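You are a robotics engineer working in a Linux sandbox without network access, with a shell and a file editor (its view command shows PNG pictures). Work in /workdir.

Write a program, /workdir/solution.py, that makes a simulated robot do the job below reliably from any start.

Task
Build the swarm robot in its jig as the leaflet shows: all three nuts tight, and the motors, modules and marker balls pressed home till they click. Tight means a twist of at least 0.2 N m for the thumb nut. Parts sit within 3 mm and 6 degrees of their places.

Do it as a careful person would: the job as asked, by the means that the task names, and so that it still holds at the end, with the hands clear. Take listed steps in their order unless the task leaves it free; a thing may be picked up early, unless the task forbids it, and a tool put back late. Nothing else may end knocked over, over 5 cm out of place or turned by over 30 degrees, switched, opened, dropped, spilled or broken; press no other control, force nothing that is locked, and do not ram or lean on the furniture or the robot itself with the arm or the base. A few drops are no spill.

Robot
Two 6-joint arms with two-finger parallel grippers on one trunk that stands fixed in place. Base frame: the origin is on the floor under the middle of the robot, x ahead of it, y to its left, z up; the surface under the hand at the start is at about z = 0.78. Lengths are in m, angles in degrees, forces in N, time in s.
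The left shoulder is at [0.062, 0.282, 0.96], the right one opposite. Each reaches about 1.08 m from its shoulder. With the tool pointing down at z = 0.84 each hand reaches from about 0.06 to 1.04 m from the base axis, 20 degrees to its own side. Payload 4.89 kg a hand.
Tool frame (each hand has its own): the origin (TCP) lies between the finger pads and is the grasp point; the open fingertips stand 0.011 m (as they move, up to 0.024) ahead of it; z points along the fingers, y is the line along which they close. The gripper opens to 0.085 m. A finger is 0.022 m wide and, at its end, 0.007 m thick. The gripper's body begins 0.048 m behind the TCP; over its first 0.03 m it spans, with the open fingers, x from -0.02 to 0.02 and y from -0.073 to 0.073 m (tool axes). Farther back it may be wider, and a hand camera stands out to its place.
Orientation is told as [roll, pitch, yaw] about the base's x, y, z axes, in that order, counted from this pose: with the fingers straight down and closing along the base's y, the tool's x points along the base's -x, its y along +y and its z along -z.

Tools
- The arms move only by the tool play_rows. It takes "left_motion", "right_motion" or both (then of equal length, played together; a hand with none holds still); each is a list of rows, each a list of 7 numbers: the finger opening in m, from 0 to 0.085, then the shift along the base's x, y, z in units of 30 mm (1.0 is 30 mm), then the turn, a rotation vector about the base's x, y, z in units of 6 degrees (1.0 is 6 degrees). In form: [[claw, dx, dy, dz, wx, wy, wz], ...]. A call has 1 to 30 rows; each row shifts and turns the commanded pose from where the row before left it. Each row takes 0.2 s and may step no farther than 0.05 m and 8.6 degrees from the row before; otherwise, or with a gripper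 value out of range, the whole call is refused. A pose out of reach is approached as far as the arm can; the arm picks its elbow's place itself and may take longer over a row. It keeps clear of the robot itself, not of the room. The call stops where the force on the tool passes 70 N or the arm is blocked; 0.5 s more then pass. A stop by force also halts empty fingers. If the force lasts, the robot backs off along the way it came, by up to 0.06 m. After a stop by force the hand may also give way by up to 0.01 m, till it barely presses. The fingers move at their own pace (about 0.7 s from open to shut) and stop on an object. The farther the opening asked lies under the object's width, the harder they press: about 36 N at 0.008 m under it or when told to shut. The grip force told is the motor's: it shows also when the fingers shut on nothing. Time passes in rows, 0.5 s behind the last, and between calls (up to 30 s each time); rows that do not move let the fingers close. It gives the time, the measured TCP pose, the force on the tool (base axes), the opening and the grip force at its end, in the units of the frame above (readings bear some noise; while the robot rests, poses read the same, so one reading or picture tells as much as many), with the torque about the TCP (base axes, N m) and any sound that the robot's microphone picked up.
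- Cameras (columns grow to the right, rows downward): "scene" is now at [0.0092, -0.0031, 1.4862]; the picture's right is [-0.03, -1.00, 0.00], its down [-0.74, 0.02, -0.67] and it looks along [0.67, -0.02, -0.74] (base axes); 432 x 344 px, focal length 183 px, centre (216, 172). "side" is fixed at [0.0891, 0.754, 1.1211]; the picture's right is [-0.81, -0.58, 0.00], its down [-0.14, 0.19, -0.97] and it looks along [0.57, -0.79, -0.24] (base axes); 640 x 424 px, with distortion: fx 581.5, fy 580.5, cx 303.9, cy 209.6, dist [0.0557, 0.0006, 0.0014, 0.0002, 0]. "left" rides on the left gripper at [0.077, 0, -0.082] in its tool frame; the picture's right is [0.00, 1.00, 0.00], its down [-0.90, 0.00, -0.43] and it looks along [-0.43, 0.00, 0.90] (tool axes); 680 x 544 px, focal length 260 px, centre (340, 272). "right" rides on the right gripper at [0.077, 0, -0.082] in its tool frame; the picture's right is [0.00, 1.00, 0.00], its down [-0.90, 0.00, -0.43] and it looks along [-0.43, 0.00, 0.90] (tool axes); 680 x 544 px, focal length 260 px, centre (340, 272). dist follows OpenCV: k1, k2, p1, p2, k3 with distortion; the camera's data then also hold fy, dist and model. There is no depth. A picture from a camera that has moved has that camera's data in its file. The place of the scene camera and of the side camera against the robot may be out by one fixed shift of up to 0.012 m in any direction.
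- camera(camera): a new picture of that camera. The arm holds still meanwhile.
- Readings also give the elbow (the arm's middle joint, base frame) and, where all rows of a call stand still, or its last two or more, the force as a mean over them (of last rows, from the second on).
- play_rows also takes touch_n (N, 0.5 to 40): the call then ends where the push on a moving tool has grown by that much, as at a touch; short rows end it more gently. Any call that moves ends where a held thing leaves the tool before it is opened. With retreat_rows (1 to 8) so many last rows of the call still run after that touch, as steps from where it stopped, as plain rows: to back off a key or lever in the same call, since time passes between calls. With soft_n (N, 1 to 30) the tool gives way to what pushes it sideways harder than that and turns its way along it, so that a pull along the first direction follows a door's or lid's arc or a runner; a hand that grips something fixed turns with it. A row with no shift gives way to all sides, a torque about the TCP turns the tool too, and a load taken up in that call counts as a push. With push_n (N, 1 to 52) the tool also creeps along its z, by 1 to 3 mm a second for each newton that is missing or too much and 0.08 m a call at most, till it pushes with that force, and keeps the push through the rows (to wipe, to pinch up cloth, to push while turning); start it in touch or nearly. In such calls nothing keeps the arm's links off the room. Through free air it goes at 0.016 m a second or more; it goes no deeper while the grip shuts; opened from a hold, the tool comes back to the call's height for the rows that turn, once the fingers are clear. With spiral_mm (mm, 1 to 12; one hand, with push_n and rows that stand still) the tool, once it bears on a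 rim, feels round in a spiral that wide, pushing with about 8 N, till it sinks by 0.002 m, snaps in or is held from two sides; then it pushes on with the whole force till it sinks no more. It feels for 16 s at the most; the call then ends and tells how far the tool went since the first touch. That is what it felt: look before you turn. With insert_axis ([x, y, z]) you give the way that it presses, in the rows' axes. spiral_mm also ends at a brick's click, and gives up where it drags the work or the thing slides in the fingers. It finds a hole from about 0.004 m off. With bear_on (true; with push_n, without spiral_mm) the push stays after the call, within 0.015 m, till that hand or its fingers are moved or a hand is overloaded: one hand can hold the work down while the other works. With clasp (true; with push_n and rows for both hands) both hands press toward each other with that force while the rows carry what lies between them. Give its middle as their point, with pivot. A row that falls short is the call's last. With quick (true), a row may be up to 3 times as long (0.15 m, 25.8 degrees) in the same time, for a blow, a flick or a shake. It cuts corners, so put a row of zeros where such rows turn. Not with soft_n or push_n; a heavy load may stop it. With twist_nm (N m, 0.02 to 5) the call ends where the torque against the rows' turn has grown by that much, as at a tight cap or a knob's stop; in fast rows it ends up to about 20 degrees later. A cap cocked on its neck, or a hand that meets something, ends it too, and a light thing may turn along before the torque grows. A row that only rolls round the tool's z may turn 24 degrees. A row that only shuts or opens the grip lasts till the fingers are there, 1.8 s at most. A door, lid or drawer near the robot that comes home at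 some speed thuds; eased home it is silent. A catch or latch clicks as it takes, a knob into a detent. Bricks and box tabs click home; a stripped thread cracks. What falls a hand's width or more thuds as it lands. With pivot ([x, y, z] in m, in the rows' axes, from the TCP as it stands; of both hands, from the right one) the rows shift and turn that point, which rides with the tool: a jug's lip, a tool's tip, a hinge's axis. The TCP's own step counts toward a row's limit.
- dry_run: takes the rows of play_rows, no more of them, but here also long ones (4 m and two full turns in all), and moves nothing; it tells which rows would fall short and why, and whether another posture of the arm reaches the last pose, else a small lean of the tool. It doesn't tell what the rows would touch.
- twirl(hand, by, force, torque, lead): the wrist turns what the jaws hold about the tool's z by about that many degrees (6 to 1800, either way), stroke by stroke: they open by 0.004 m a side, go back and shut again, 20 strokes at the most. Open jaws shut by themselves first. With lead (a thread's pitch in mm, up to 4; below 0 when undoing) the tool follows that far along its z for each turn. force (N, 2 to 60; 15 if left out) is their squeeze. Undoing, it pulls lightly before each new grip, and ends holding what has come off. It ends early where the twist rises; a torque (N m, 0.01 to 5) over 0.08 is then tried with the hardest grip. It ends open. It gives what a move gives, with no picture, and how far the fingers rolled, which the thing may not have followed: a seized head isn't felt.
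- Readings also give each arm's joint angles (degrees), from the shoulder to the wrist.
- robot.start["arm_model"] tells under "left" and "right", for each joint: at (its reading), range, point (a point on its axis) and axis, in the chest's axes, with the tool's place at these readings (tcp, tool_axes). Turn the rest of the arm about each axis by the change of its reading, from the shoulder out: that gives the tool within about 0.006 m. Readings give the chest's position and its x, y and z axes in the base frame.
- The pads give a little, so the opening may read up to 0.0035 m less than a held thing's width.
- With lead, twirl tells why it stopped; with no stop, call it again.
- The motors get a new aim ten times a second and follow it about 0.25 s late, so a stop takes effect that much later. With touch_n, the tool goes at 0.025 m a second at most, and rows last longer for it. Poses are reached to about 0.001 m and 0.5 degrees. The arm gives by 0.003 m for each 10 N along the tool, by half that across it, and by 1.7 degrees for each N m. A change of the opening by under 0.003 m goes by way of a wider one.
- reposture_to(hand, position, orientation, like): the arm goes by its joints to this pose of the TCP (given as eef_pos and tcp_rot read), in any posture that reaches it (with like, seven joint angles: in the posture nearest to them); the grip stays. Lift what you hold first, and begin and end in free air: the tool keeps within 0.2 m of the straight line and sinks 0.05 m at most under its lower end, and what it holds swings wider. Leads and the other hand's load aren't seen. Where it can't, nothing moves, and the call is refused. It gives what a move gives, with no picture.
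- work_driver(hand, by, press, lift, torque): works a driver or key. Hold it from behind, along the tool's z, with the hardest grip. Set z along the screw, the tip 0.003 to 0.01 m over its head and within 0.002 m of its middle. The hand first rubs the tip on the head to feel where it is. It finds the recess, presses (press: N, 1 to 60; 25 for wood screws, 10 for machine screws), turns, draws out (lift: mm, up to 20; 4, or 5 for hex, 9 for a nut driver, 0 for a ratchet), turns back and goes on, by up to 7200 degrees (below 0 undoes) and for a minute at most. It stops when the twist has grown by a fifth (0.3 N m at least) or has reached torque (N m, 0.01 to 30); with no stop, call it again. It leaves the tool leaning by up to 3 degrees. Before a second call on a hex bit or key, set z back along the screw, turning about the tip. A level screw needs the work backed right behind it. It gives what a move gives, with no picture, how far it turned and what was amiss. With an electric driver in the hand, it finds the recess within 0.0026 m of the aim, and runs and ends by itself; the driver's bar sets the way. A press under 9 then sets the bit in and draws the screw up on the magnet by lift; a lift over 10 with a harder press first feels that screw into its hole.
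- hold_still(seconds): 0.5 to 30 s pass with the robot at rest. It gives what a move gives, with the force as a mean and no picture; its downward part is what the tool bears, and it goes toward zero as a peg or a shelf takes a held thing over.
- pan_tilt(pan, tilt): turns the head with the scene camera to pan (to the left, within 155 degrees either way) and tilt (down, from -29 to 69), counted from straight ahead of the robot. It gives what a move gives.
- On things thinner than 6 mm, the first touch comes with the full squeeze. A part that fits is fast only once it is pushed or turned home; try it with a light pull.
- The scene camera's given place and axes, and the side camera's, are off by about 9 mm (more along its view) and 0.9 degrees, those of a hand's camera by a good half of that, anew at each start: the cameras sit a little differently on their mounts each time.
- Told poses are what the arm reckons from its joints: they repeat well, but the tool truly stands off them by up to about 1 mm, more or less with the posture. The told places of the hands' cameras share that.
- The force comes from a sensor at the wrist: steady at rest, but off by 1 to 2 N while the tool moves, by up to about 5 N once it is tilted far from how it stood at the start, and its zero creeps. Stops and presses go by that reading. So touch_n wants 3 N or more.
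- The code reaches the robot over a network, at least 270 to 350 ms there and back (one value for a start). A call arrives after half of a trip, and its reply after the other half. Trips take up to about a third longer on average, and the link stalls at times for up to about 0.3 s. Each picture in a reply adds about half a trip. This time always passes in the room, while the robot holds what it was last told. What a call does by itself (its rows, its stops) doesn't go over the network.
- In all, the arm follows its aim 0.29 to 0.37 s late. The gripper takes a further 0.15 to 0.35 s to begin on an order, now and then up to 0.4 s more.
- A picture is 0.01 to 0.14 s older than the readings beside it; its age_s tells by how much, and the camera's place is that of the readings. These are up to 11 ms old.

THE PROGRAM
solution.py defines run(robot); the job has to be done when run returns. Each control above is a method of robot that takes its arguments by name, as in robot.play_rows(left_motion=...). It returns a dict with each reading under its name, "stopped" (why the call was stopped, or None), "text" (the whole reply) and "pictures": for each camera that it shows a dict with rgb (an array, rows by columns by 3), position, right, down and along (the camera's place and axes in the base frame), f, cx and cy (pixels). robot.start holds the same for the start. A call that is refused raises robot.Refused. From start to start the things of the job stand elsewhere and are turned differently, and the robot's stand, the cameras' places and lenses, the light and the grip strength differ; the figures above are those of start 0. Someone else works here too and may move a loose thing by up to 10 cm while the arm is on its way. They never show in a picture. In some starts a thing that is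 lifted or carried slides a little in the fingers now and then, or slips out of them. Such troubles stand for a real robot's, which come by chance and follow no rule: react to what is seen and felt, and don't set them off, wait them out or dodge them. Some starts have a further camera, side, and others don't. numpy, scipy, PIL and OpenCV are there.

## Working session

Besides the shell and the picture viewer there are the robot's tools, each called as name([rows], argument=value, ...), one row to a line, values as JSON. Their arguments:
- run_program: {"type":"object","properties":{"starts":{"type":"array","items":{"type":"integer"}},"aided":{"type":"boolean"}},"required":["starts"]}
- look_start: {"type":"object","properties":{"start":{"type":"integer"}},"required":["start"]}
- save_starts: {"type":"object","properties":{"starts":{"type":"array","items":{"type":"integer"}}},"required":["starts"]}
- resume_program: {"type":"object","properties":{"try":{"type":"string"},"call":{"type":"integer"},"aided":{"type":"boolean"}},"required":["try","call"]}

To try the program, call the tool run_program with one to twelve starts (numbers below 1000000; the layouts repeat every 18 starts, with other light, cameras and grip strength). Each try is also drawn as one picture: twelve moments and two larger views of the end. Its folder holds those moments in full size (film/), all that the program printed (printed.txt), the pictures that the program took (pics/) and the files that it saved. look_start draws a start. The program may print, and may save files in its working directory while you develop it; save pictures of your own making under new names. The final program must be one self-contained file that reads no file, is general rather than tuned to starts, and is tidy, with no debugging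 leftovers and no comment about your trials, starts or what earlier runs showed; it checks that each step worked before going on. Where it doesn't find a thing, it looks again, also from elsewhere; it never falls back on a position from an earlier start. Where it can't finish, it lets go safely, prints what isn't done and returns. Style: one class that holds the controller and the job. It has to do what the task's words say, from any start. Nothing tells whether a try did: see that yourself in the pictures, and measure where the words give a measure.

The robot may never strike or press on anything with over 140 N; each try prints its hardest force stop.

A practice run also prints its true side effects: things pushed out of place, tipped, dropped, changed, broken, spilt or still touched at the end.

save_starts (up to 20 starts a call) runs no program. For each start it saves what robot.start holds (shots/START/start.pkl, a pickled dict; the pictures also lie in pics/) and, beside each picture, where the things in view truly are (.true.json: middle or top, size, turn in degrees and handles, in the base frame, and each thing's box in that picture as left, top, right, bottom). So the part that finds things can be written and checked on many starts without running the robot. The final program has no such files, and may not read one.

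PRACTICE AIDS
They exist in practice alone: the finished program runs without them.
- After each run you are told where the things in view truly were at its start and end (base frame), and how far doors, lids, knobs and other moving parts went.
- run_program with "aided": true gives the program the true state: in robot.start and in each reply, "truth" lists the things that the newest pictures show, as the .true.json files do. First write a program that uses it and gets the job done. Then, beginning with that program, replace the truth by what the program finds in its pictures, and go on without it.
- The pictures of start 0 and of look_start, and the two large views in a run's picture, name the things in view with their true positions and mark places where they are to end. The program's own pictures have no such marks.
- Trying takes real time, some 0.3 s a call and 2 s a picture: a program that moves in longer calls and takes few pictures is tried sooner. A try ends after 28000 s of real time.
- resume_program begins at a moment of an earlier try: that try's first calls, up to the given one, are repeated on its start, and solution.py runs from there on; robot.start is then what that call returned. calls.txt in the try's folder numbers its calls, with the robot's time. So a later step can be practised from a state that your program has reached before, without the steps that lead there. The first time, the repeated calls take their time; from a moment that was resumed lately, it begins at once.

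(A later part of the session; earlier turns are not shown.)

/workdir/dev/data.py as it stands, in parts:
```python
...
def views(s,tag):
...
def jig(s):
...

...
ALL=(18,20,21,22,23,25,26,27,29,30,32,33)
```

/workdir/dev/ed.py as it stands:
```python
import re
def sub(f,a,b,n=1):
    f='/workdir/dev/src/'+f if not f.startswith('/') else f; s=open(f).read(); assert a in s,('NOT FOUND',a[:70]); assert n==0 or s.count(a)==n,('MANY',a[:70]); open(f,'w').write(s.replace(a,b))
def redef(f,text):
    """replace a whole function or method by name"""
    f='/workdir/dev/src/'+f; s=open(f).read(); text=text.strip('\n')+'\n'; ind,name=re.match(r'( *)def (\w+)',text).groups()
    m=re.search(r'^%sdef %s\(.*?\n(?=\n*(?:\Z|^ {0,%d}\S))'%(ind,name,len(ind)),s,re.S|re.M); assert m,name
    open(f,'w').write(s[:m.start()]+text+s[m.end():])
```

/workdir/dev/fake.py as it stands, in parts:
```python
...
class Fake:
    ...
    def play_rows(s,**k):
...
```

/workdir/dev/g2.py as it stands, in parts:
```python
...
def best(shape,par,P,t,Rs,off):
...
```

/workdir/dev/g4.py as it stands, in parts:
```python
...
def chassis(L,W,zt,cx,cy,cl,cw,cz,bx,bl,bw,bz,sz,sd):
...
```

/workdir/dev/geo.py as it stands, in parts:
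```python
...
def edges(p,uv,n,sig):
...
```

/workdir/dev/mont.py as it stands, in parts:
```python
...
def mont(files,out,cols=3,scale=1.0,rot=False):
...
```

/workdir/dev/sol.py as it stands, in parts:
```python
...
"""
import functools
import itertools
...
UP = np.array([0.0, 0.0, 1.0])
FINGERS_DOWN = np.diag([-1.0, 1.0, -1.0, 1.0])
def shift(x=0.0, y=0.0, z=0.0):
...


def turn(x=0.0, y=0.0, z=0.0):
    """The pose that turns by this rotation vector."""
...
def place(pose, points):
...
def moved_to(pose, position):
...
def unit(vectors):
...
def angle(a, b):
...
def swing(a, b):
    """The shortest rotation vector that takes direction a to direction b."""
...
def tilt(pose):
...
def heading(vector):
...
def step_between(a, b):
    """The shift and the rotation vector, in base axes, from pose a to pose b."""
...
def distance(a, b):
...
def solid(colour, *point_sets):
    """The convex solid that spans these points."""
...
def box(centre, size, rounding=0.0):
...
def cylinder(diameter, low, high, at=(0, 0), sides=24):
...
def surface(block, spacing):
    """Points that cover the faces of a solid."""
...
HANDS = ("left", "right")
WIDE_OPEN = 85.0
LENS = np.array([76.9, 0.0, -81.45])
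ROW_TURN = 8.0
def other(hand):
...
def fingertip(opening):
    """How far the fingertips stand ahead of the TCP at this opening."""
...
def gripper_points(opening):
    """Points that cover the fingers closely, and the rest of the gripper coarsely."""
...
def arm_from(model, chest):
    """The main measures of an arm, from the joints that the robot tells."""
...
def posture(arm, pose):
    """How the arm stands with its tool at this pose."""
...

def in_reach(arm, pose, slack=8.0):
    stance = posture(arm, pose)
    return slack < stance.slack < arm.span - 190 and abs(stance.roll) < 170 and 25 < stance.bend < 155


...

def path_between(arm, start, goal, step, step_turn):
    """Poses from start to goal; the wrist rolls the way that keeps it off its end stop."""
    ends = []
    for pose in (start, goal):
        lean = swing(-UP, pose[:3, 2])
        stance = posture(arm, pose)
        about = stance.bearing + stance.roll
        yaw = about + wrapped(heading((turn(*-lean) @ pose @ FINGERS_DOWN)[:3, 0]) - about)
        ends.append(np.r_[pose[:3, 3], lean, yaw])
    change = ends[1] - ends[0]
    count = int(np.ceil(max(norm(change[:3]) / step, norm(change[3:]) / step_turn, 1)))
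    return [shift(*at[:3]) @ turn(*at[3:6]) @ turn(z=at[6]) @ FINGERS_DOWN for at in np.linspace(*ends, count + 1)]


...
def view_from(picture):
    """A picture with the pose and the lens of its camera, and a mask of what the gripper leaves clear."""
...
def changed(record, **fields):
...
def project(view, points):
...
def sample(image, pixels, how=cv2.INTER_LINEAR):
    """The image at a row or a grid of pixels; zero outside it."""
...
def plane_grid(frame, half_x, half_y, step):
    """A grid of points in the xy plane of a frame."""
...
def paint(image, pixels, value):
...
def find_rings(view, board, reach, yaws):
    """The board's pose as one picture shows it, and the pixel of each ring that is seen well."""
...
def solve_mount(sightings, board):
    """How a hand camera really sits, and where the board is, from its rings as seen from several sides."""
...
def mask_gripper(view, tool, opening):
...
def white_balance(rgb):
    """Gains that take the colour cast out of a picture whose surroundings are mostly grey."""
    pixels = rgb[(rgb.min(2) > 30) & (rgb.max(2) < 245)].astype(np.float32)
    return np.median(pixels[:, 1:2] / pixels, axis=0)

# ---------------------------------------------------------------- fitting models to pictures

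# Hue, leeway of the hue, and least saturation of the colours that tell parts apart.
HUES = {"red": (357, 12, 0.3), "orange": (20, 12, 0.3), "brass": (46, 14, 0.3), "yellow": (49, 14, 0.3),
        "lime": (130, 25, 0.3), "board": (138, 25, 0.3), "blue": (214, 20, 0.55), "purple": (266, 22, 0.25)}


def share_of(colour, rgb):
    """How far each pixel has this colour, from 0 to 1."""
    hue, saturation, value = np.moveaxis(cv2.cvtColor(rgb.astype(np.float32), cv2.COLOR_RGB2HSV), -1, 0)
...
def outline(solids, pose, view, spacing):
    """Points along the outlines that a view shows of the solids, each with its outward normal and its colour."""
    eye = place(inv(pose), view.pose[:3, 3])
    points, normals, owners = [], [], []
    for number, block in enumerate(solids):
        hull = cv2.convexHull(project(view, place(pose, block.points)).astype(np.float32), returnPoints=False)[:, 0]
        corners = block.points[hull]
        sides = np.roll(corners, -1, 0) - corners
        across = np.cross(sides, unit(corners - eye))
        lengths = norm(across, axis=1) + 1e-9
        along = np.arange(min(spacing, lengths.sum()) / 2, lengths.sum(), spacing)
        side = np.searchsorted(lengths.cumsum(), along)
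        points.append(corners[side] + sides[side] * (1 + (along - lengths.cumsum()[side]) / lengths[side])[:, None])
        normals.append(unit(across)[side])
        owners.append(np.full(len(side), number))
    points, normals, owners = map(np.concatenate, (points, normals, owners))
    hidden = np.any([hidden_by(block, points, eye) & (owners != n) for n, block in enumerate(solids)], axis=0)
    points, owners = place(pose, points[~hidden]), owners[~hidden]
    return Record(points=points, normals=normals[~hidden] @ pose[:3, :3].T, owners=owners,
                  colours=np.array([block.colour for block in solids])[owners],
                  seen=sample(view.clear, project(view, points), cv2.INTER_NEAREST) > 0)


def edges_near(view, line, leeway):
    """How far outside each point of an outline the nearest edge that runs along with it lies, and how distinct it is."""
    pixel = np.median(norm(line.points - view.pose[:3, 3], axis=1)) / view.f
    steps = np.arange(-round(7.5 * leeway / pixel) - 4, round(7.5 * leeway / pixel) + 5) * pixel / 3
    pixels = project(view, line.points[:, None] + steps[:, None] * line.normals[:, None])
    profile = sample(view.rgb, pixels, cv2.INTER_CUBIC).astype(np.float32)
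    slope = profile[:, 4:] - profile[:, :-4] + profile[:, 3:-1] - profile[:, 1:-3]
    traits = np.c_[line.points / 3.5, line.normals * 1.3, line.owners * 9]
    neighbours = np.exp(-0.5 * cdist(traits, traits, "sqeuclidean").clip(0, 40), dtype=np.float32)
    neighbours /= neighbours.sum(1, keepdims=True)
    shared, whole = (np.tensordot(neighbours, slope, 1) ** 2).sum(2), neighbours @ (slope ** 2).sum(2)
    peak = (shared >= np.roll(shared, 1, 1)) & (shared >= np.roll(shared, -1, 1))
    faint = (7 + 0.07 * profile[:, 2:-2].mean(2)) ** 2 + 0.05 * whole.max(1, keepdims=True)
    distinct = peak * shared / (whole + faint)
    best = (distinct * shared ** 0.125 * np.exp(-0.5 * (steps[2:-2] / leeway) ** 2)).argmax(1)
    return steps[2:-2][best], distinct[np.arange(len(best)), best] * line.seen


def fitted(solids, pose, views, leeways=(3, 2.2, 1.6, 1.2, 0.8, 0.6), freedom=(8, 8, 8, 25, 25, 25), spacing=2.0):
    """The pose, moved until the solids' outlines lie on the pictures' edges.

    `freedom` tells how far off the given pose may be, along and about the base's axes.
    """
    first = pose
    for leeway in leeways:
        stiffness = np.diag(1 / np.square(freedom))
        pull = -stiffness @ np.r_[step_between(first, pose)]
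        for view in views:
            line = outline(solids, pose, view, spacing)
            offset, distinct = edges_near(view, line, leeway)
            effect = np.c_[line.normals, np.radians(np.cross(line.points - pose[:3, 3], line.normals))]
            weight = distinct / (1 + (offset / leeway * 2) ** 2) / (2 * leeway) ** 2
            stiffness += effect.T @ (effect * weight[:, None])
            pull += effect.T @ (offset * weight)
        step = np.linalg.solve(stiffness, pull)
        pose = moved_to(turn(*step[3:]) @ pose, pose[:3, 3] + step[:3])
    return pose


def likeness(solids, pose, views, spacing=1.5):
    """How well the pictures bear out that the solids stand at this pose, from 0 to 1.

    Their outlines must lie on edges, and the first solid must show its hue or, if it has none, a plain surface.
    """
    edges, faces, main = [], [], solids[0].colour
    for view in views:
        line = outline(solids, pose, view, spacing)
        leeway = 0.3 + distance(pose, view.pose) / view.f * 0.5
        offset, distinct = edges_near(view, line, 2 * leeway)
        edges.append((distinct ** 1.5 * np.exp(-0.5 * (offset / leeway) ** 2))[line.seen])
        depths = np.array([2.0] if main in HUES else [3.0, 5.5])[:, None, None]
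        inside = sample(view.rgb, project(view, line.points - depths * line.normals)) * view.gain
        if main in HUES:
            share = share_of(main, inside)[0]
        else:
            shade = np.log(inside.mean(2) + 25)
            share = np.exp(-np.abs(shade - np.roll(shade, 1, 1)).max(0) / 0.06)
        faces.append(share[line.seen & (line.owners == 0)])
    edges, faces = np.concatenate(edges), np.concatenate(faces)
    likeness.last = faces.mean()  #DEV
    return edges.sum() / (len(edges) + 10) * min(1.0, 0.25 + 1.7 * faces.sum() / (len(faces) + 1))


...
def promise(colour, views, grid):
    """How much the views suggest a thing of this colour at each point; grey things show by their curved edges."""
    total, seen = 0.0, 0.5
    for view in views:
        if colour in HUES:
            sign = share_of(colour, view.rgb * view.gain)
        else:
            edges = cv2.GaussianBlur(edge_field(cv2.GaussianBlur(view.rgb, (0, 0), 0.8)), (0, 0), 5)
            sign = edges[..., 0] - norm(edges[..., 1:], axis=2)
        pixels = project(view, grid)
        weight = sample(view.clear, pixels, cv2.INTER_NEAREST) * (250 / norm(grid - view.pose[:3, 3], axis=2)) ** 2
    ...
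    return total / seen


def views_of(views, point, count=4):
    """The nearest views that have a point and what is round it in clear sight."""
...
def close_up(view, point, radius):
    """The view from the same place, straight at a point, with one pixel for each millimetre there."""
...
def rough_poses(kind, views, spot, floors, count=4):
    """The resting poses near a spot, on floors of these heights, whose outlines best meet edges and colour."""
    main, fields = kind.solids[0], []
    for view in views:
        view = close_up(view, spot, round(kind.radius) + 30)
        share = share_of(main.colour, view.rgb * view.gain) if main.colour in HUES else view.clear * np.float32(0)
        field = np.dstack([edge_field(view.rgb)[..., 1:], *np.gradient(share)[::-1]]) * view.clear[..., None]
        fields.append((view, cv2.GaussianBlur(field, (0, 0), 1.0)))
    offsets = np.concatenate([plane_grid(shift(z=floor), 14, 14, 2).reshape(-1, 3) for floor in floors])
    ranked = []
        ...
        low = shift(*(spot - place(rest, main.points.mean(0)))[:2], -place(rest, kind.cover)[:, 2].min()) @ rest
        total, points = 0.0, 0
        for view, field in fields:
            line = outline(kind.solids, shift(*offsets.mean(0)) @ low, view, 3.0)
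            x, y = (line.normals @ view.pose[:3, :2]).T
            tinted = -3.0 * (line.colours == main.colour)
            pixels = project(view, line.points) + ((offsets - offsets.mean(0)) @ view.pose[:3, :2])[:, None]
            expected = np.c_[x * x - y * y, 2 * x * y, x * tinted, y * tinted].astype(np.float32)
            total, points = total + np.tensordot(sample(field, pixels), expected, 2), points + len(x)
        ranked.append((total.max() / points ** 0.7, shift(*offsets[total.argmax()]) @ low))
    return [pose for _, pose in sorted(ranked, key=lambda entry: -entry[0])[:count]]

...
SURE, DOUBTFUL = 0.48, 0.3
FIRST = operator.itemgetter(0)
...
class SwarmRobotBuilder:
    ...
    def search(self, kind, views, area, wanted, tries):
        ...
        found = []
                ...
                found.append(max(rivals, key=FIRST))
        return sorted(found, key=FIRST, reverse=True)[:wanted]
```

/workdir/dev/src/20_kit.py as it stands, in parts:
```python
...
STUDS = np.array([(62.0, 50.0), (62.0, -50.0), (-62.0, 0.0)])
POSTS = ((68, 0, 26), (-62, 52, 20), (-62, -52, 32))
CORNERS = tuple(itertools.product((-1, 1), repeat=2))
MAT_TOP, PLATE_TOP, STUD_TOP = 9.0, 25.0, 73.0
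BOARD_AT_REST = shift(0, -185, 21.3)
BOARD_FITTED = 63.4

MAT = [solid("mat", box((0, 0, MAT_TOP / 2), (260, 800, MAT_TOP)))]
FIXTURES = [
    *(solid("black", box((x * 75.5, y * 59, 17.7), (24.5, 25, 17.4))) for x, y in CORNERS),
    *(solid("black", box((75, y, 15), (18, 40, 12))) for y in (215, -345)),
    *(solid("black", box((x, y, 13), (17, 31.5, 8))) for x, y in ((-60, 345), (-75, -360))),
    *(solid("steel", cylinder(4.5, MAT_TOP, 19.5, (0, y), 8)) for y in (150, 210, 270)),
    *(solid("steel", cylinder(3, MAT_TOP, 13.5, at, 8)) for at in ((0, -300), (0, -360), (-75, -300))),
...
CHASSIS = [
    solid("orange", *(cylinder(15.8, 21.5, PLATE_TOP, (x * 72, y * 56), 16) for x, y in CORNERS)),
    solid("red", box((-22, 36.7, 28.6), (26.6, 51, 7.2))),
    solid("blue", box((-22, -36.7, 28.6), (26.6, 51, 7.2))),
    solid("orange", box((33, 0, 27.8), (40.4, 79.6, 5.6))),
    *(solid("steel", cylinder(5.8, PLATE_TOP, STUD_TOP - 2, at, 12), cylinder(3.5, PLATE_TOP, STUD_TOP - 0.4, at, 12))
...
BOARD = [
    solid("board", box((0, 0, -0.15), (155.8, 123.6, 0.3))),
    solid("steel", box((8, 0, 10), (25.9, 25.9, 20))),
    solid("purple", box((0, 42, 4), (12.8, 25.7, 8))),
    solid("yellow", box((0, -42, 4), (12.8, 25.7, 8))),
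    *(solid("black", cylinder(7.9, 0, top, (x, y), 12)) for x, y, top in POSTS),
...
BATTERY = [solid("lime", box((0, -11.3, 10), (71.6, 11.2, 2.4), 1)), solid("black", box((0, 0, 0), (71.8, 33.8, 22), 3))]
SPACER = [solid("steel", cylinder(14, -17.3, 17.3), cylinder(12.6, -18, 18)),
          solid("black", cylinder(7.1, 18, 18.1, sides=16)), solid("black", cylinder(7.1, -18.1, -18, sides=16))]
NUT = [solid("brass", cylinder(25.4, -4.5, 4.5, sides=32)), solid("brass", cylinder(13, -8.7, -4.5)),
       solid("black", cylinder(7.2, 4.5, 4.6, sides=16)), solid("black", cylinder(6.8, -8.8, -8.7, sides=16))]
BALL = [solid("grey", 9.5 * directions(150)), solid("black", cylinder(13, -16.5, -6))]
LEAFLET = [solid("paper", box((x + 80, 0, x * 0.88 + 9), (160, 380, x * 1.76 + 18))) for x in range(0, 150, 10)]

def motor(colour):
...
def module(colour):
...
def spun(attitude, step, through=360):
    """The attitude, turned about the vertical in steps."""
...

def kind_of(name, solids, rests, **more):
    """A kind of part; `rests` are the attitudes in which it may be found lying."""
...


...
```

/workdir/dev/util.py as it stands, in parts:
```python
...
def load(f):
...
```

View /workdir/pics/m.png

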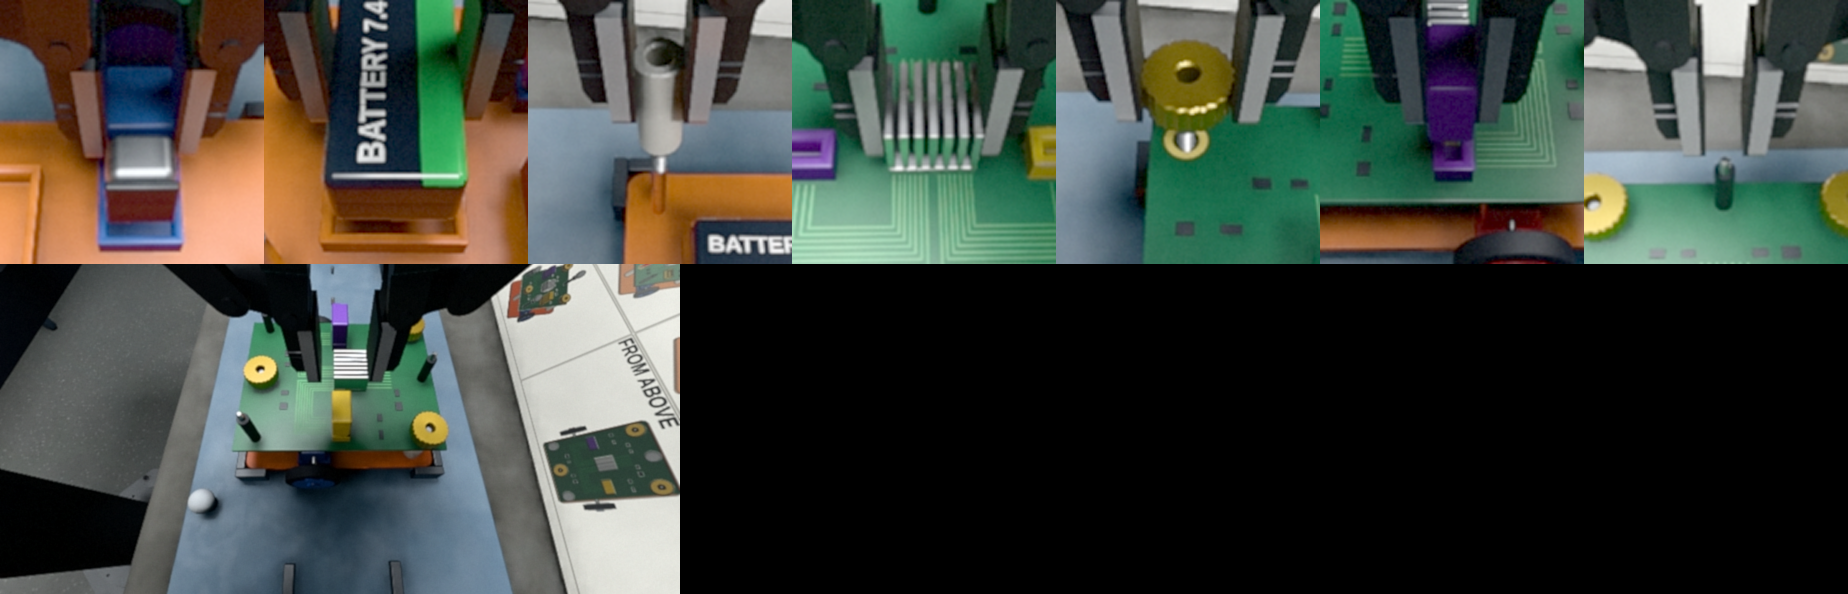

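```bash
cd /workdir/dev; cat > t12.py <<'E'
from shape import *
SHEET=[solid('paper',box((0.5,0,150),(1,360,300))@turn(y=29.7)[:3,:3].T)]
def find(V,J):
    edge=np.array([(0,y,0) for y in range(-160,161,40)]+[(0,s*180,z) for s in (-1,1) for z in range(20,120,20)])
    inward=np.array([(0,0,7)]*9+[(0,-s*7,0) for s in (-1,1) for z in range(5)])
    pairs=place(turn(y=29.7),np.stack([edge+inward,edge-inward]))
    G=plane_grid(J@shift(220),90,240,4).reshape(-1,3); best=(-9,None)
    L=[np.log(cv2.blur(v.rgb,(3,3)).mean(2,np.float32)+10) for v in V]
    for yaw in range(-21,22,3):
        P=G[:,None,None]+place(moved_to(J,0)@turn(z=yaw),pairs); tot=0
        for v,l in zip(V,L):
            uv=project(v,P); tot=tot+(np.clip(sample(l,uv[:,0])-sample(l,uv[:,1]),-0.3,0.3)*sample(v.clear,uv[:,0])*sample(v.clear,uv[:,1])).sum(1)
        if tot.max()>best[0]: best=(tot.max(),moved_to(J@turn(z=yaw),G[tot.argmax()]))
    return best
sets=[]
for s in ALL:
    V=views(s,'survey'); V=[V[i] for i in (0,1,2,6,7,8)]; t0=time.time(); sc,p=find(V,jig(s)); p=fitted(SHEET,p,V,(5,3,2),(8,8,.1,.1,.1,5),6)
    tr=[t for v in views(s,'') for t in v.truth if 'leaf' in t['name']][:1]
    print(s,round(sc,1),place(inv(jig(s)),p[:3,3]),round(heading(p[:3,0]),1),round(time.time()-t0,1),[(place(inv(p),np.array(t['centre'])*1000),t['yaw']+90,t['size']) for t in tr])
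    sets.append([V,p])
    if s==18: P=p
o=[]
for f in sorted(glob.glob('../runs/002_start0/p_*')):
    v=view_from(pickle.load(open(f,'rb'))['pictures']['right']); F=P@turn(y=29.7)@shift(0,0,200)@turn(y=90)
    o.append((norm(v.pose[:3,3]-F[:3,3])+1000*(project(v,F[:3,3])[1]>330),sample(v.rgb,project(v,plane_grid(F,70,185,0.25)[:,::-1]),cv2.INTER_CUBIC)))
mont([min(o,key=FIRST)[1]],'../pics/m.png',1)
E
python3 t12.py
```

```text
18 17.6 [187.15  -1.46   0.01] -3.8 2.0 [(array([ 93.97, -28.29, 132.99]), -4.0, [0.42, 0.193, 0.265])]
20 12.1 [190.85  20.89   0.01] -1.2 1.8 [(array([ 94.82, -29.82, 132.99]), -1.0, [0.42, 0.193, 0.265])]
21 17.9 [176.3  -40.77   0.  ] -4.9 1.7 [(array([ 93.48,  29.86, 133.01]), -5.0, [0.42, 0.193, 0.265])]
22 16.8 [189.09  49.67   0.01] 1.5 1.6 [(array([ 94.04, -34.17, 132.99]), 1.0, [0.42, 0.193, 0.265])]
23 19.2 [179.34  -2.8    0.01] -0.6 1.7 [(array([ 92.01, -31.21, 132.99]), -1.0, [0.42, 0.193, 0.265])]
25 17.5 [158.08  15.16   0.01] 1.4 1.8 [(array([ 94.73,  31.51, 132.99]), 1.0, [0.42, 0.193, 0.265])]
26 17.2 [190.97  29.24   0.01] -3.5 1.7 [(array([ 93.02, -29.57, 132.99]), -4.0, [0.42, 0.193, 0.265])]
27 18.1 [176.04 -24.45   0.01] 4.2 1.7 [(array([ 91.75, -33.38, 133.  ]), 4.0, [0.42, 0.193, 0.265])]
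29 18.6 [183.53 -64.6    0.01] 9.8 1.9 [(array([ 92.43, -31.6 , 132.99]), 10.0, [0.42, 0.193, 0.265])]
30 16.8 [201.15  12.7    0.01] 3.6 1.8 [(array([ 92.07, -31.48, 132.99]), 3.0, [0.42, 0.193, 0.265])]
32 18.1 [187.37 -48.57   0.01] 3.3 1.6 [(array([ 94.  , -30.91, 132.99]), 3.0, [0.42, 0.193, 0.265])]
33 17.1 [188.21 -45.56   0.01] 9.6 1.7 [(array([ 92.71, -32.32, 132.99]), 9.0, [0.42, 0.193, 0.265])]
```

View /workdir/pics/m.png

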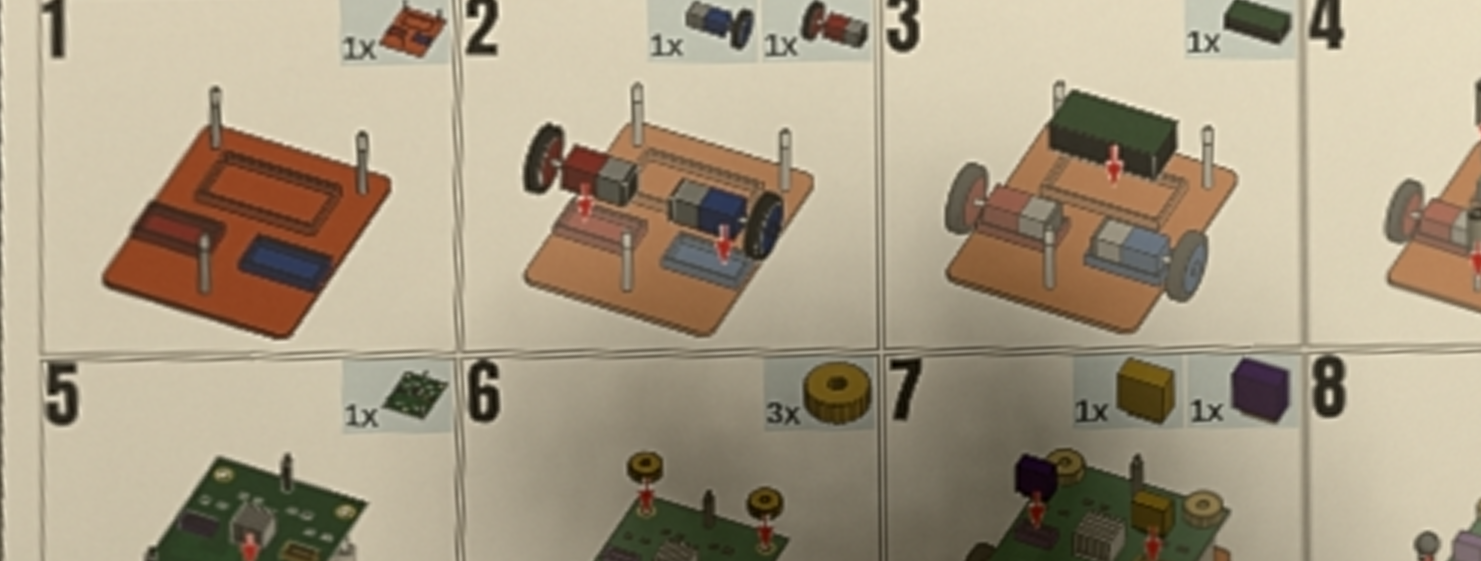

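```bash
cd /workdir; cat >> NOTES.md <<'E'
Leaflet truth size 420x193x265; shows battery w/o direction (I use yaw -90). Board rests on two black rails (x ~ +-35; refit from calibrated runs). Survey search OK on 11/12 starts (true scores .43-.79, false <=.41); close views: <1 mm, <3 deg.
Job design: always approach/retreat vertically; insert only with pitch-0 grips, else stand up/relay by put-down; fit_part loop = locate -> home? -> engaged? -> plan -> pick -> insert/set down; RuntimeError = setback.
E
cd dev; grep -h twirl ../runs/006_start13/printed.txt | head -3 | cut -c1-330
python3 - <<'E'
from ed import *
f='20_kit.py'
s=open('src/'+f).read(); s=s[:s.index('def kind_of(')]
s+='''def kind_of(name, solids, rests, hold, widths, entry, spins=(0,), flips=(0,), fastening=None):
    """A kind of part.

    rests: the attitudes in which it may be found lying; it is put down in the first.
    hold, widths: the point that the pads must cover, and its width for each yaw of the grip.
    entry: how far it goes down from where it meets its seat.
    spins, flips: the turns about its z and its x that make no difference to it.
    """
    cover = np.concatenate([surface(block, 2.5) for block in solids])
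    return Record(name=name, solids=solids, rests=rests, hold=hold, widths=widths, entry=entry, spins=spins,
                  flips=flips, fastening=fastening, cover=cover, radius=norm(cover, axis=1).max())


UPRIGHT = np.eye(4)
ALL_ROUND = range(0, 360, 15)
MOTOR_RESTS = spun(turn(y=-12), 15) + spun(turn(y=90), 30, 90)
BATTERY_RESTS = spun(UPRIGHT, 10) + spun(turn(x=90), 15) + spun(turn(x=-90), 15)
MODULE_RESTS = spun(UPRIGHT, 20, 180) + spun(turn(y=90), 20) + spun(turn(x=90), 20) + spun(turn(x=180), 20, 180)
NUT_RESTS = [UPRIGHT, turn(x=180)] + spun(turn(y=20), 45) + spun(turn(y=42), 45) + spun(turn(y=90), 30)
KINDS = {kind.name: kind for kind in (
    kind_of("circuit board", BOARD, spun(UPRIGHT, 5), (8, 0, 11), {0: 26, 180: 26}, 12),
    *(kind_of(f"{colour} motor", motor(colour), MOTOR_RESTS, (-2, 0, 5), {0: 20, 180: 20}, 6,
              flips=(0, 90, 180, 270), fastening="click") for colour in ("red", "blue")),
    kind_of("battery", BATTERY, BATTERY_RESTS, (0, 0, 4), {0: 34, 180: 34}, 5),
    *(kind_of(name, module(colour), MODULE_RESTS, (0, 0, 1), {0: 13, 90: 24, 180: 13, 270: 24}, 6, (0, 180),
              fastening="click") for name, colour in (("radio module", "purple"), ("sensor module", "yellow"))),
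    kind_of("thumb nut", NUT, NUT_RESTS, (0, 0, 1.5), dict.fromkeys(ALL_ROUND, 25), 10, ALL_ROUND,
            fastening="thread"),
    kind_of("marker ball", BALL, [UPRIGHT] + spun(turn(y=80), 30), (0, 0, -1), dict.fromkeys(ALL_ROUND, 19), 6,
            ALL_ROUND, fastening="click"),
    kind_of("spacer", SPACER, [UPRIGHT] + spun(turn(y=90), 15, 180), (0, 0, 8), dict.fromkeys(ALL_ROUND, 14), 48,
            ALL_ROUND, flips=(0, 180)),
)}

# The leaflet's steps: which part goes on what, and where.
STEPS = [Record(kind=KINDS[name], base=base, pose=pose) for name, base, pose in (
    ("red motor", "chassis", shift(-22, 46.6, 36) @ turn(z=90)),
    ("blue motor", "chassis", shift(-22, -46.6, 36) @ turn(z=-90)),
    ("battery", "chassis", shift(33, 0, 36.5) @ turn(z=-90)),
    *(("spacer", "chassis", shift(x, y, 43)) for x, y in STUDS),
    ("circuit board", "chassis", shift(z=BOARD_FITTED)),
    *(("thumb nut", "chassis", shift(x, y, BOARD_FITTED + 8.6)) for x, y in STUDS),
    ("radio module", "board", shift(0, 42, 18.8) @ turn(z=90)),
    ("sensor module", "board", shift(0, -42, 18.8) @ turn(z=90)),
    *(("marker ball", "board", shift(x, y, top + 16.8)) for x, y, top in POSTS),
)]
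'''
open('src/'+f,'w').write(s)
sub(f,'''LEAFLET = [solid("paper", box((x + 80, 0, x * 0.88 + 9), (160, 380, x * 1.76 + 18))) for x in range(0, 150, 10)]''',
'''LEAFLET_LEAN, LEAFLET_WIDTH = turn(y=29.7), 420
LEAFLET = [solid("paper", box((x / 2 + 97, 0, x * 0.88 + 9), (200 - x, LEAFLET_WIDTH + 10, x * 1.76 + 18)))
           for x in range(0, 145, 5)]''')
sub(f,'''    *(solid("steel", cylinder(4.5, MAT''','''    *(solid("black", box((x, -185, 14), (8, 104, 10))) for x in (-35, 35)),
    *(solid("steel", cylinder(4.5, MAT''')
sub(f,'BOARD_FITTED = 63.4\n','BOARD_FITTED = 63.4\nTHREAD_LENGTH, THREAD_PITCH = 6.0, 1.0\n')

f='50_fitting.py'
sub(f,'''    for number, block in enumerate(solids):
        hull''','''    for number, block in enumerate(solids):
        if block.colour is None:
            break
        hull''')
sub(f,'''each with its outward normal and its colour."""''','''with their outward normals.

    Solids without a colour, at the end of the list, only hide the others.
    """''')
sub(f,'''                  colours=np.array([block.colour for block in solids])[owners],
''','')
sub(f,'line.colours == main.colour','line.owners == 0')
sub(f,'''    points, owners = place(pose, points[~hidden]), owners[~hidden]
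    return Record(points=points, normals=normals[~hidden] @ pose[:3, :3].T, owners=owners,
                  seen=sample(view.clear, project(view, points), cv2.INTER_NEAREST) > 0)
''','''    points = place(pose, points)
    seen = ~hidden & (sample(view.clear, project(view, points), cv2.INTER_NEAREST) > 0)
    return Record(points=points[seen], normals=normals[seen] @ pose[:3, :3].T, owners=owners[seen])


def outlines(solids, pose, views, spacing):
    """Each view that shows anything of the solids, with their outline in it."""
    pairs = [(view, outline(solids, pose, view, spacing)) for view in views]
    return [(view, line) for view, line in pairs if len(line.points) > 2]
''')
sub(f,' * line.seen\n','\n')
sub(f,'''        for view in views:
            line = outline(solids, pose, view, spacing)
''','''        for view, line in outlines(solids, pose, views, spacing):
''')
sub(f,'''    edges, faces, main = [], [], solids[0].colour
    for view in views:
        line = outline(solids, pose, view, spacing)
''','''    edges, faces, main = [np.zeros(10)], [np.zeros(1)], solids[0].colour
    for view, line in outlines(solids, pose, views, spacing):
''')
sub(f,'edges.append((distinct ** 1.5 * np.exp(-0.5 * (offset / leeway) ** 2))[line.seen])','edges.append(distinct ** 1.5 * np.exp(-0.5 * (offset / leeway) ** 2))')
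sub(f,'share[line.seen & (line.owners == 0)]','share[line.owners == 0]')
sub(f,'''    edges, faces = np.concatenate(edges), np.concatenate(faces)
    likeness.last = faces.mean()  #DEV
    return edges.sum() / (len(edges) + 10) * min(1.0, 0.25 + 1.7 * faces.sum() / (len(faces) + 1))''','''    return np.concatenate(edges).mean() * min(1.0, 0.2 + 2 * np.concatenate(faces).mean())''')
sub(f,'''    main, fields = kind.solids[0], []
    for view in views:
        view = close_up(view, spot, round(kind.radius) + 30)
''','''    main, views = kind.solids[0], [close_up(view, spot, round(kind.radius) + 30) for view in views]
    for view in views:
''')
sub(f,'fields.append((view, cv2.GaussianBlur(field, (0, 0), 1.0)))','view.field = cv2.GaussianBlur(field, (0, 0), 1.0)')
sub(f,'''        total, points = 0.0, 0
        for view, field in fields:
            line = outline(kind.solids, shift(*offsets.mean(0)) @ low, view, 3.0)
''','''        total, points = np.zeros(len(offsets)), 1
        for view, line in outlines(kind.solids, shift(*offsets.mean(0)) @ low, views, 3.0):
''')
sub(f,'sample(field, pixels), expected','sample(view.field, pixels), expected')
sub(f,'key=lambda entry: -entry[0]','key=FIRST, reverse=True')
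sub(f,'total, seen = 0.0, 0.5','total, seen = np.zeros(grid.shape[:2]), 0.5')
open('src/'+f,'a').write('''

def leaflet_pose(views, jig):
    """Where the leaflet's foot is, from how its white border stands out against the table."""
    border = np.array([(0, y, 0, 0, 0, 7) for y in range(-180, 181, 45)]
                      + [(0, side * LEAFLET_WIDTH / 2, z, 0, -side * 7, 0) for side in (-1, 1) for z in (25, 50, 75, 100)])
    pairs = place(LEAFLET_LEAN, [border[:, :3] + border[:, 3:], border[:, :3] - border[:, 3:]])
    feet = plane_grid(jig @ shift(210), 72, 160, 4).reshape(-1, 3)
    shades = [np.log(cv2.blur(view.rgb, (3, 3)).mean(2, np.float32) + 10) for view in views]
    ranked = []
    for attitude in [moved_to(jig, 0) @ turn(z=yaw) for yaw in range(-24, 25, 3)]:
        total = 0.0
        for view, shade in zip(views, shades):
            inner, outer = project(view, feet[:, None] + place(attitude, pairs)[:, None])
            contrast = np.clip(sample(shade, inner) - sample(shade, outer), -0.3, 0.3)
            total = total + (contrast * sample(view.clear, inner) * sample(view.clear, outer)).sum(1)
        ranked.append((total.max(), moved_to(attitude, feet[total.argmax()])))
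    sheet = solid("paper", place(LEAFLET_LEAN, box((0.5, 0, 150), (1, LEAFLET_WIDTH, 300))))
    return fitted([sheet], max(ranked, key=FIRST)[1], views, (5, 3, 2), (8, 8, FIXED, FIXED, FIXED, 5), 6.0)
''')
sub(f,'"purple": (266, 22, 0.25)}\n','"purple": (266, 22, 0.25)}\nSURE, LIKELY, DOUBTFUL = 0.48, 0.37, 0.3\nFIXED = 0.001\nFIRST = operator.itemgetter(0)\n')
sub('40_pictures.py','''    return np.median(pixels[:, 1:2] / pixels, axis=0)
''','''    return np.median(pixels[:, 1:2] / pixels, axis=0)


def burnt_share(rgb):
    return (np.asarray(rgb).min(2) > 250).mean()
''')
s=open('src/30_arm.py').read(); a=s.index('def in_reach'); b=s.index('def path_between')
s=s[:a]+'''def in_reach(arm, stance, slack):
    """Whether the arm can stand so with some slack to spare, and without going far over to the other arm's side."""
    crossing = -np.sign(arm.base[1]) * stance.joints[:, 1]
    return (slack < stance.slack < arm.span - 190 and abs(stance.roll) < 165 and 25 < stance.bend < 155
            and crossing.max() < 240)


'''+s[b:]
open('src/30_arm.py','w').write(s)
E
cat > src/60_motion.py <<'E'


# ---------------------------------------------------------------- controller and job

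BRISK, CARRYING, GENTLE = 40.0, 22.0, 8.0
MAP_CORNER, MAP_SIZE = np.array([150, -850]), (1100, 1700)
NUT_TORQUE = 0.3
ATTEMPTS = 12


class SwarmRobotBuilder:
    """Finds the kit, and puts its parts together in the leaflet's order.

    A setback raises RuntimeError; the part is then looked for again and its step begun anew.
    """

    def __init__(self, robot):
        self.robot = robot
        chest = np.array(robot.start["chest position"])
        self.arm = {hand: arm_from(robot.start["arm_model"][hand], chest) for hand in HANDS}
        self.tool, self.width, self.heard = {}, {}, ""
        self.take_in(robot.start)
        self.aim = dict(self.tool)
        self.opening = dict.fromkeys(HANDS, WIDE_OPEN)
        self.load = dict.fromkeys(HANDS)
        self.camera = {}
        for hand in HANDS:
            view = view_from(robot.start["pictures"][hand])
            self.camera[hand] = Record(lens=moved_to(inv(self.tool[hand]) @ view.pose, LENS), mount=np.eye(4),
                                       gain=white_balance(view.rgb), burnt=burnt_share(view.rgb), offsets=[])
        self.eyes = [hand for hand in HANDS if self.camera[hand].burnt < self.camera[other(hand)].burnt + 0.15]
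        self.table = 780.0
        self.jig = self.leaflet = self.chassis = self.board = None
        self.parts, self.terrain, self.clutter = [], {}, 0.0
        self.map_terrain()

    def note(self, *words, **things):  #DEV
        pass  #DEV
  #DEV
    # ------------------------------------------------------------ talking to the robot

    def take_in(self, reply):
        """Notes the readings of a reply, and tells why its call ended early ("" if it didn't)."""
        for hand in HANDS:
            pose = shift(*np.array(reply[f"{hand}_eef_pos"]) * 1000)
            pose[:3, :3] = Rotation.from_euler("xyz", reply[f"{hand}_tcp_rot"], degrees=True).as_matrix()
            self.tool[hand] = pose @ FINGERS_DOWN
            self.width[hand] = reply[f"{hand}_grip_width"] * 1000
        self.heard += str(reply.get("heard") or "")
        return reply["stopped"] or ("out of reach" if "out of reach" in reply["text"] else "")

    def follow(self, hand, poses, step=BRISK, opening=None, **options):
        """Moves the tool through the poses, by at most `step` a row. Tells why it stopped early, if it did."""
        if opening is not None:
            self.opening[hand] = float(np.clip(opening, 0, WIDE_OPEN))
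        rows = []
        for pose in poses:
            move, spin = step_between(self.aim[hand], pose)
            count = int(np.ceil(max(norm(move) / step, norm(spin) / (ROW_TURN + 0.5), 1) - 1e-6))
            rows += [[self.opening[hand] / 1000, *map(float, move / count / 30), *map(float, spin / count / 6)]] * count
            self.aim[hand] = pose
        for first in range(0, len(rows), 30):
            stopped = self.take_in(self.robot.play_rows(**{f"{hand}_motion": rows[first:first + 30]}, **options))
            if stopped or "push_n" in options:
                self.aim[hand] = self.tool[hand]
            load = self.load[hand]
            if load:
                load.part.pose = self.tool[hand] @ load.in_hand
                if "left the tool" in stopped or self.width[hand] < self.opening[hand] + 2:
                    self.load[hand] = None
                    raise RuntimeError("it slipped out of the fingers")
            if stopped:
                return stopped
        return ""

    def move(self, hand, poses, step=BRISK, opening=None):
        """Follows poses through what should be free air."""
        stopped = self.follow(hand, poses, step, opening)
        if stopped:
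            raise RuntimeError(f"the {hand} arm was stopped ({stopped})")

    def stay(self, hand, rows, **options):
        return self.follow(hand, [self.aim[hand]] * rows, **options)

    def nudge(self, hand, goal):
        """Makes up the small difference between where the tool is and the goal."""
        self.move(hand, [self.aim[hand] @ inv(self.tool[hand]) @ goal] * 2, GENTLE)

    def lower(self, hand, depth, step):
        """Lowers the tool until it touches, by `depth` at most."""
        return self.follow(hand, [shift(z=-depth) @ self.aim[hand]], step, touch_n=4)

    def look(self, hand):
        """A view from a hand's camera, in the frame of the tool's readings and with the gripper masked out."""
        camera, view = self.camera[hand], view_from(self.robot.camera(camera=hand)["pictures"][hand])
        camera.offsets.append(place(self.tool[hand], LENS) - view.pose[:3, 3])
        told = shift(*np.median(camera.offsets, axis=0)) @ view.pose
        self.tool[hand] = told @ inv(camera.lens)
        view.pose, view.gain = told @ camera.mount, camera.gain
        mask_gripper(view, self.tool[hand], self.width[hand])
        self.note("picture", view=view, hand=hand)  #DEV
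        return view

    # ------------------------------------------------------------ keeping clear

    def loose_parts(self):
        return [part for part in self.parts if not part.home]

    def map_terrain(self, without=None):
        """Maps the height of all known things but one, and notes how high a loose part may stand anywhere."""
        things = [(MAT + FIXTURES, self.jig), (LEAFLET, self.leaflet)]
        things += [(part.kind.solids, part.pose) for part in self.parts if part is not without]
        blocks = [place(pose, block.points) for solids, pose in things if pose is not None for block in solids]
        heights = np.zeros(MAP_SIZE, np.int16)
        for points in sorted(blocks, key=lambda points: points[:, 2].max()):
            paint(heights, (points[:, :2] - MAP_CORNER)[:, ::-1], round(10 * (points[:, 2].max() - self.table)))
        self.terrain = {0: heights}
        self.clutter = MAT_TOP + max((np.ptp(part.kind.cover[:, 2]) for part in self.loose_parts()), default=45)

    def ground(self, points, margin=0):
        """The height of the highest thing within the margin of each point sideways; below 0, of the lowest."""
        if margin not in self.terrain:
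            shape = cv2.MORPH_ELLIPSE if abs(margin) < 10 else cv2.MORPH_RECT
            brush = cv2.getStructuringElement(shape, (2 * abs(margin) + 1,) * 2)
            self.terrain[margin] = (cv2.dilate if margin > 0 else cv2.erode)(self.terrain[0], brush)
        cells = np.clip((points[..., :2] - MAP_CORNER).round().astype(int), 0, np.array(MAP_SIZE) - 1)
        return self.table + self.terrain[margin][cells[..., 0], cells[..., 1]] / 10

    def headroom(self, points, margin):
        """By how much the points clear everything that is within the margin of them sideways."""
        return (points[:, 2] - self.ground(points, margin)).min()

    def reaches(self, hand, pose, slack=12.0):
        stance = posture(self.arm[hand], pose)
        return in_reach(self.arm[hand], stance, slack) and self.headroom(stance.joints, 50) > 60

    def raised_clear(self, hand, pose, openings):
        """The pose, raised as far as the hand and its load need to pass over things."""
        points = [cover[::thinning] for opening in openings
                  for cover, thinning in zip(gripper_points(round(opening)), (5, 1))]
        if self.load[hand]:
            points.append(place(self.load[hand].in_hand, self.load[hand].part.kind.cover))
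        points = place(pose, np.concatenate(points))
        return shift(z=max(0, 12 - self.headroom(points, 14), self.table + self.clutter + 4 - points[:, 2].min())) @ pose

    def travel(self, hand, goal, opening=None):
        """Takes the tool to the goal over whatever stands between, and no higher than that needs."""
        step = CARRYING if self.load[hand] else BRISK
        openings = {self.width[hand], self.width[hand] if opening is None else opening}
        path = [self.raised_clear(hand, pose, openings)
                for pose in path_between(self.arm[hand], self.aim[hand], goal, step / 4.6, ROW_TURN / 4)]
        heights = np.array([pose[2, 3] for pose in path])
        heights = np.minimum(np.maximum.accumulate(heights), np.maximum.accumulate(heights[::-1])[::-1])
        level = np.linspace(self.aim[hand][2, 3], goal[2, 3], len(path))
        needed = np.where(heights > level + 0.01, heights, 0.0)
        route = [moved_to(path[i], (*path[i][:2, 3], max(heights[i], needed[max(i - 4, 0):i + 5].max())))
                 for i in (*range(0, len(path) - 1, 4), len(path) - 1)]
        if distance(route[0], self.aim[hand]) > 1:
            self.move(hand, route[:1], CARRYING)
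        landing = [route[-1], route[-1], goal] if distance(route[-1], goal) > 0.01 else []
        self.move(hand, route[1:] + landing + [goal], step, opening)

    def park(self, hand):
        """Draws a hand back to its own side, out of the other one's way."""
        goal = shift(400, self.arm[hand].base[1] * 1.25, self.table + 270) @ FINGERS_DOWN
        if distance(self.tool[hand], goal) > 20:
            self.travel(hand, goal, WIDE_OPEN)

    def look_at(self, hand, target, height, slope, lean=10.0, roll=0.0):
        """A view from so high over the target, which lies at this slope (right, down) from the camera's axis.

        The hand leans away from its shoulder, and more so where it wouldn't reach otherwise.
        """
        self.park(other(hand))
        arm = self.arm[hand]
        bearing = posture(arm, moved_to(FINGERS_DOWN, target)).bearing
        inward = unit((arm.base - target) * (1, 1, 0))
        for strain in range(60):
            attitude = turn(z=bearing) @ turn(y=-min(lean + 4 * strain, 45)) @ turn(z=roll) @ FINGERS_DOWN
            camera = attitude @ self.camera[hand].lens
            ray = camera[:3, :3] @ (*slope, 1)
            position = target + ray * height / max(-ray[2], 0.5) * -1 - camera[:3, 3] + 10 * max(strain - 8, 0) * inward
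            pose = self.raised_clear(hand, moved_to(attitude, position), [WIDE_OPEN])
            if self.reaches(hand, pose, 20):
                self.travel(hand, pose, WIDE_OPEN)
                return self.look(hand)
        raise RuntimeError("no viewpoint is within reach")
E
sed -i 's/position = target + ray \* height \/ max(-ray\[2\], 0.5) \* -1 - camera/position = target - ray * height \/ max(-ray[2], 0.5) - camera/' src/60_motion.py
cat > src/70_finding.py <<'E'

    # ------------------------------------------------------------ finding the kit

    def spot_board(self, pan, tilt_down):
        """Where the head camera, turned this way, sees a green patch as large as the board."""
        self.take_in(self.robot.pan_tilt(pan=pan, tilt=tilt_down))
        view = view_from(self.robot.camera(camera="scene")["pictures"]["scene"])
        view.gain = white_balance(view.rgb)
        area = plane_grid(shift(650, 0, self.table + BOARD_AT_REST[2, 3]), 350, 600, 5)
        green = cv2.GaussianBlur(sample(share_of("board", view.rgb * view.gain), project(view, area)), (0, 0), 9)
        self.note("green", green.max())  #DEV
        if green.max() < 0.15:
            raise RuntimeError("the circuit board is not in sight")
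        return area[np.unravel_index(green.argmax(), green.shape)]

    def assume_kit(self, board):
        """Lays the kit out round the board, with the leaflet right behind the mat until it has been seen."""
        self.jig = moved_to(turn(z=heading(board[:3, 0])), board[:3, 3]) @ inv(BOARD_AT_REST)
        self.table, self.leaflet = self.jig[2, 3], self.jig @ shift(140, -50)
        self.chassis = Record(kind=Record(name="chassis", solids=CHASSIS), pose=self.jig, home=True)
        self.board = Record(kind=KINDS["circuit board"], pose=self.jig @ BOARD_AT_REST, home=False, fast=False)
        self.parts = [self.chassis, self.board]
        self.map_terrain()

    def calibrate(self, hand, spot):
        """Works out how a hand's camera sits on its mount, from the gold rings of the board that lies at the spot."""
        overview = self.look_at(hand, spot, 240, (0, -0.15), 15)
        board, _ = find_rings(overview, shift(*spot), 60, range(0, 360, 3))
        self.assume_kit(board)
        sightings = []
        for roll, lean, slope in ((-100, 25, (0.2, -0.3)), (-50, 0, (-0.3, -0.35)), (0, 30, (0, -0.25)),
                                  (50, 0, (0.3, -0.35)), (100, 25, (-0.2, -0.3))):
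            view = self.look_at(hand, board[:3, 3], 170, slope, lean, roll)
            sightings.append((view, find_rings(view, board, 25, (-2, 0, 2))[1]))
        mount, board, misfit = solve_mount(sightings, board)
        self.note("mount", hand, [len(rings) for _, rings in sightings], np.r_[step_between(np.eye(4), mount)], misfit)  #DEV
        if sum(len(rings) for _, rings in sightings) < 10 or misfit > 0.3:
            raise RuntimeError("the board's gold rings are not seen clearly")
        self.camera[hand].mount = self.camera[hand].mount @ mount
        self.assume_kit(board)

    def find_kit(self):
        for hand in HANDS:
            self.park(hand)
        for pan, tilt_down in ((0, 48), (30, 42), (-30, 42), (0, 60)):
            try:
                spot = self.spot_board(pan, tilt_down)
                for hand in self.eyes:
                    self.calibrate(hand, spot)
                return
            except RuntimeError as setback:
                print(f"Looking again: {setback}.")
        raise RuntimeError("the kit was not found")

    def eye_for(self, point):
        """The hand with a usable camera whose shoulder is nearest to the point."""
        return min(self.eyes, key=lambda hand: norm(self.arm[hand].base - point))

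    def survey(self, height=180, lean=0.0):
        """Views that cover the mat and the table round it, every spot from several places."""
        views = []
        for side in (-1, 1):
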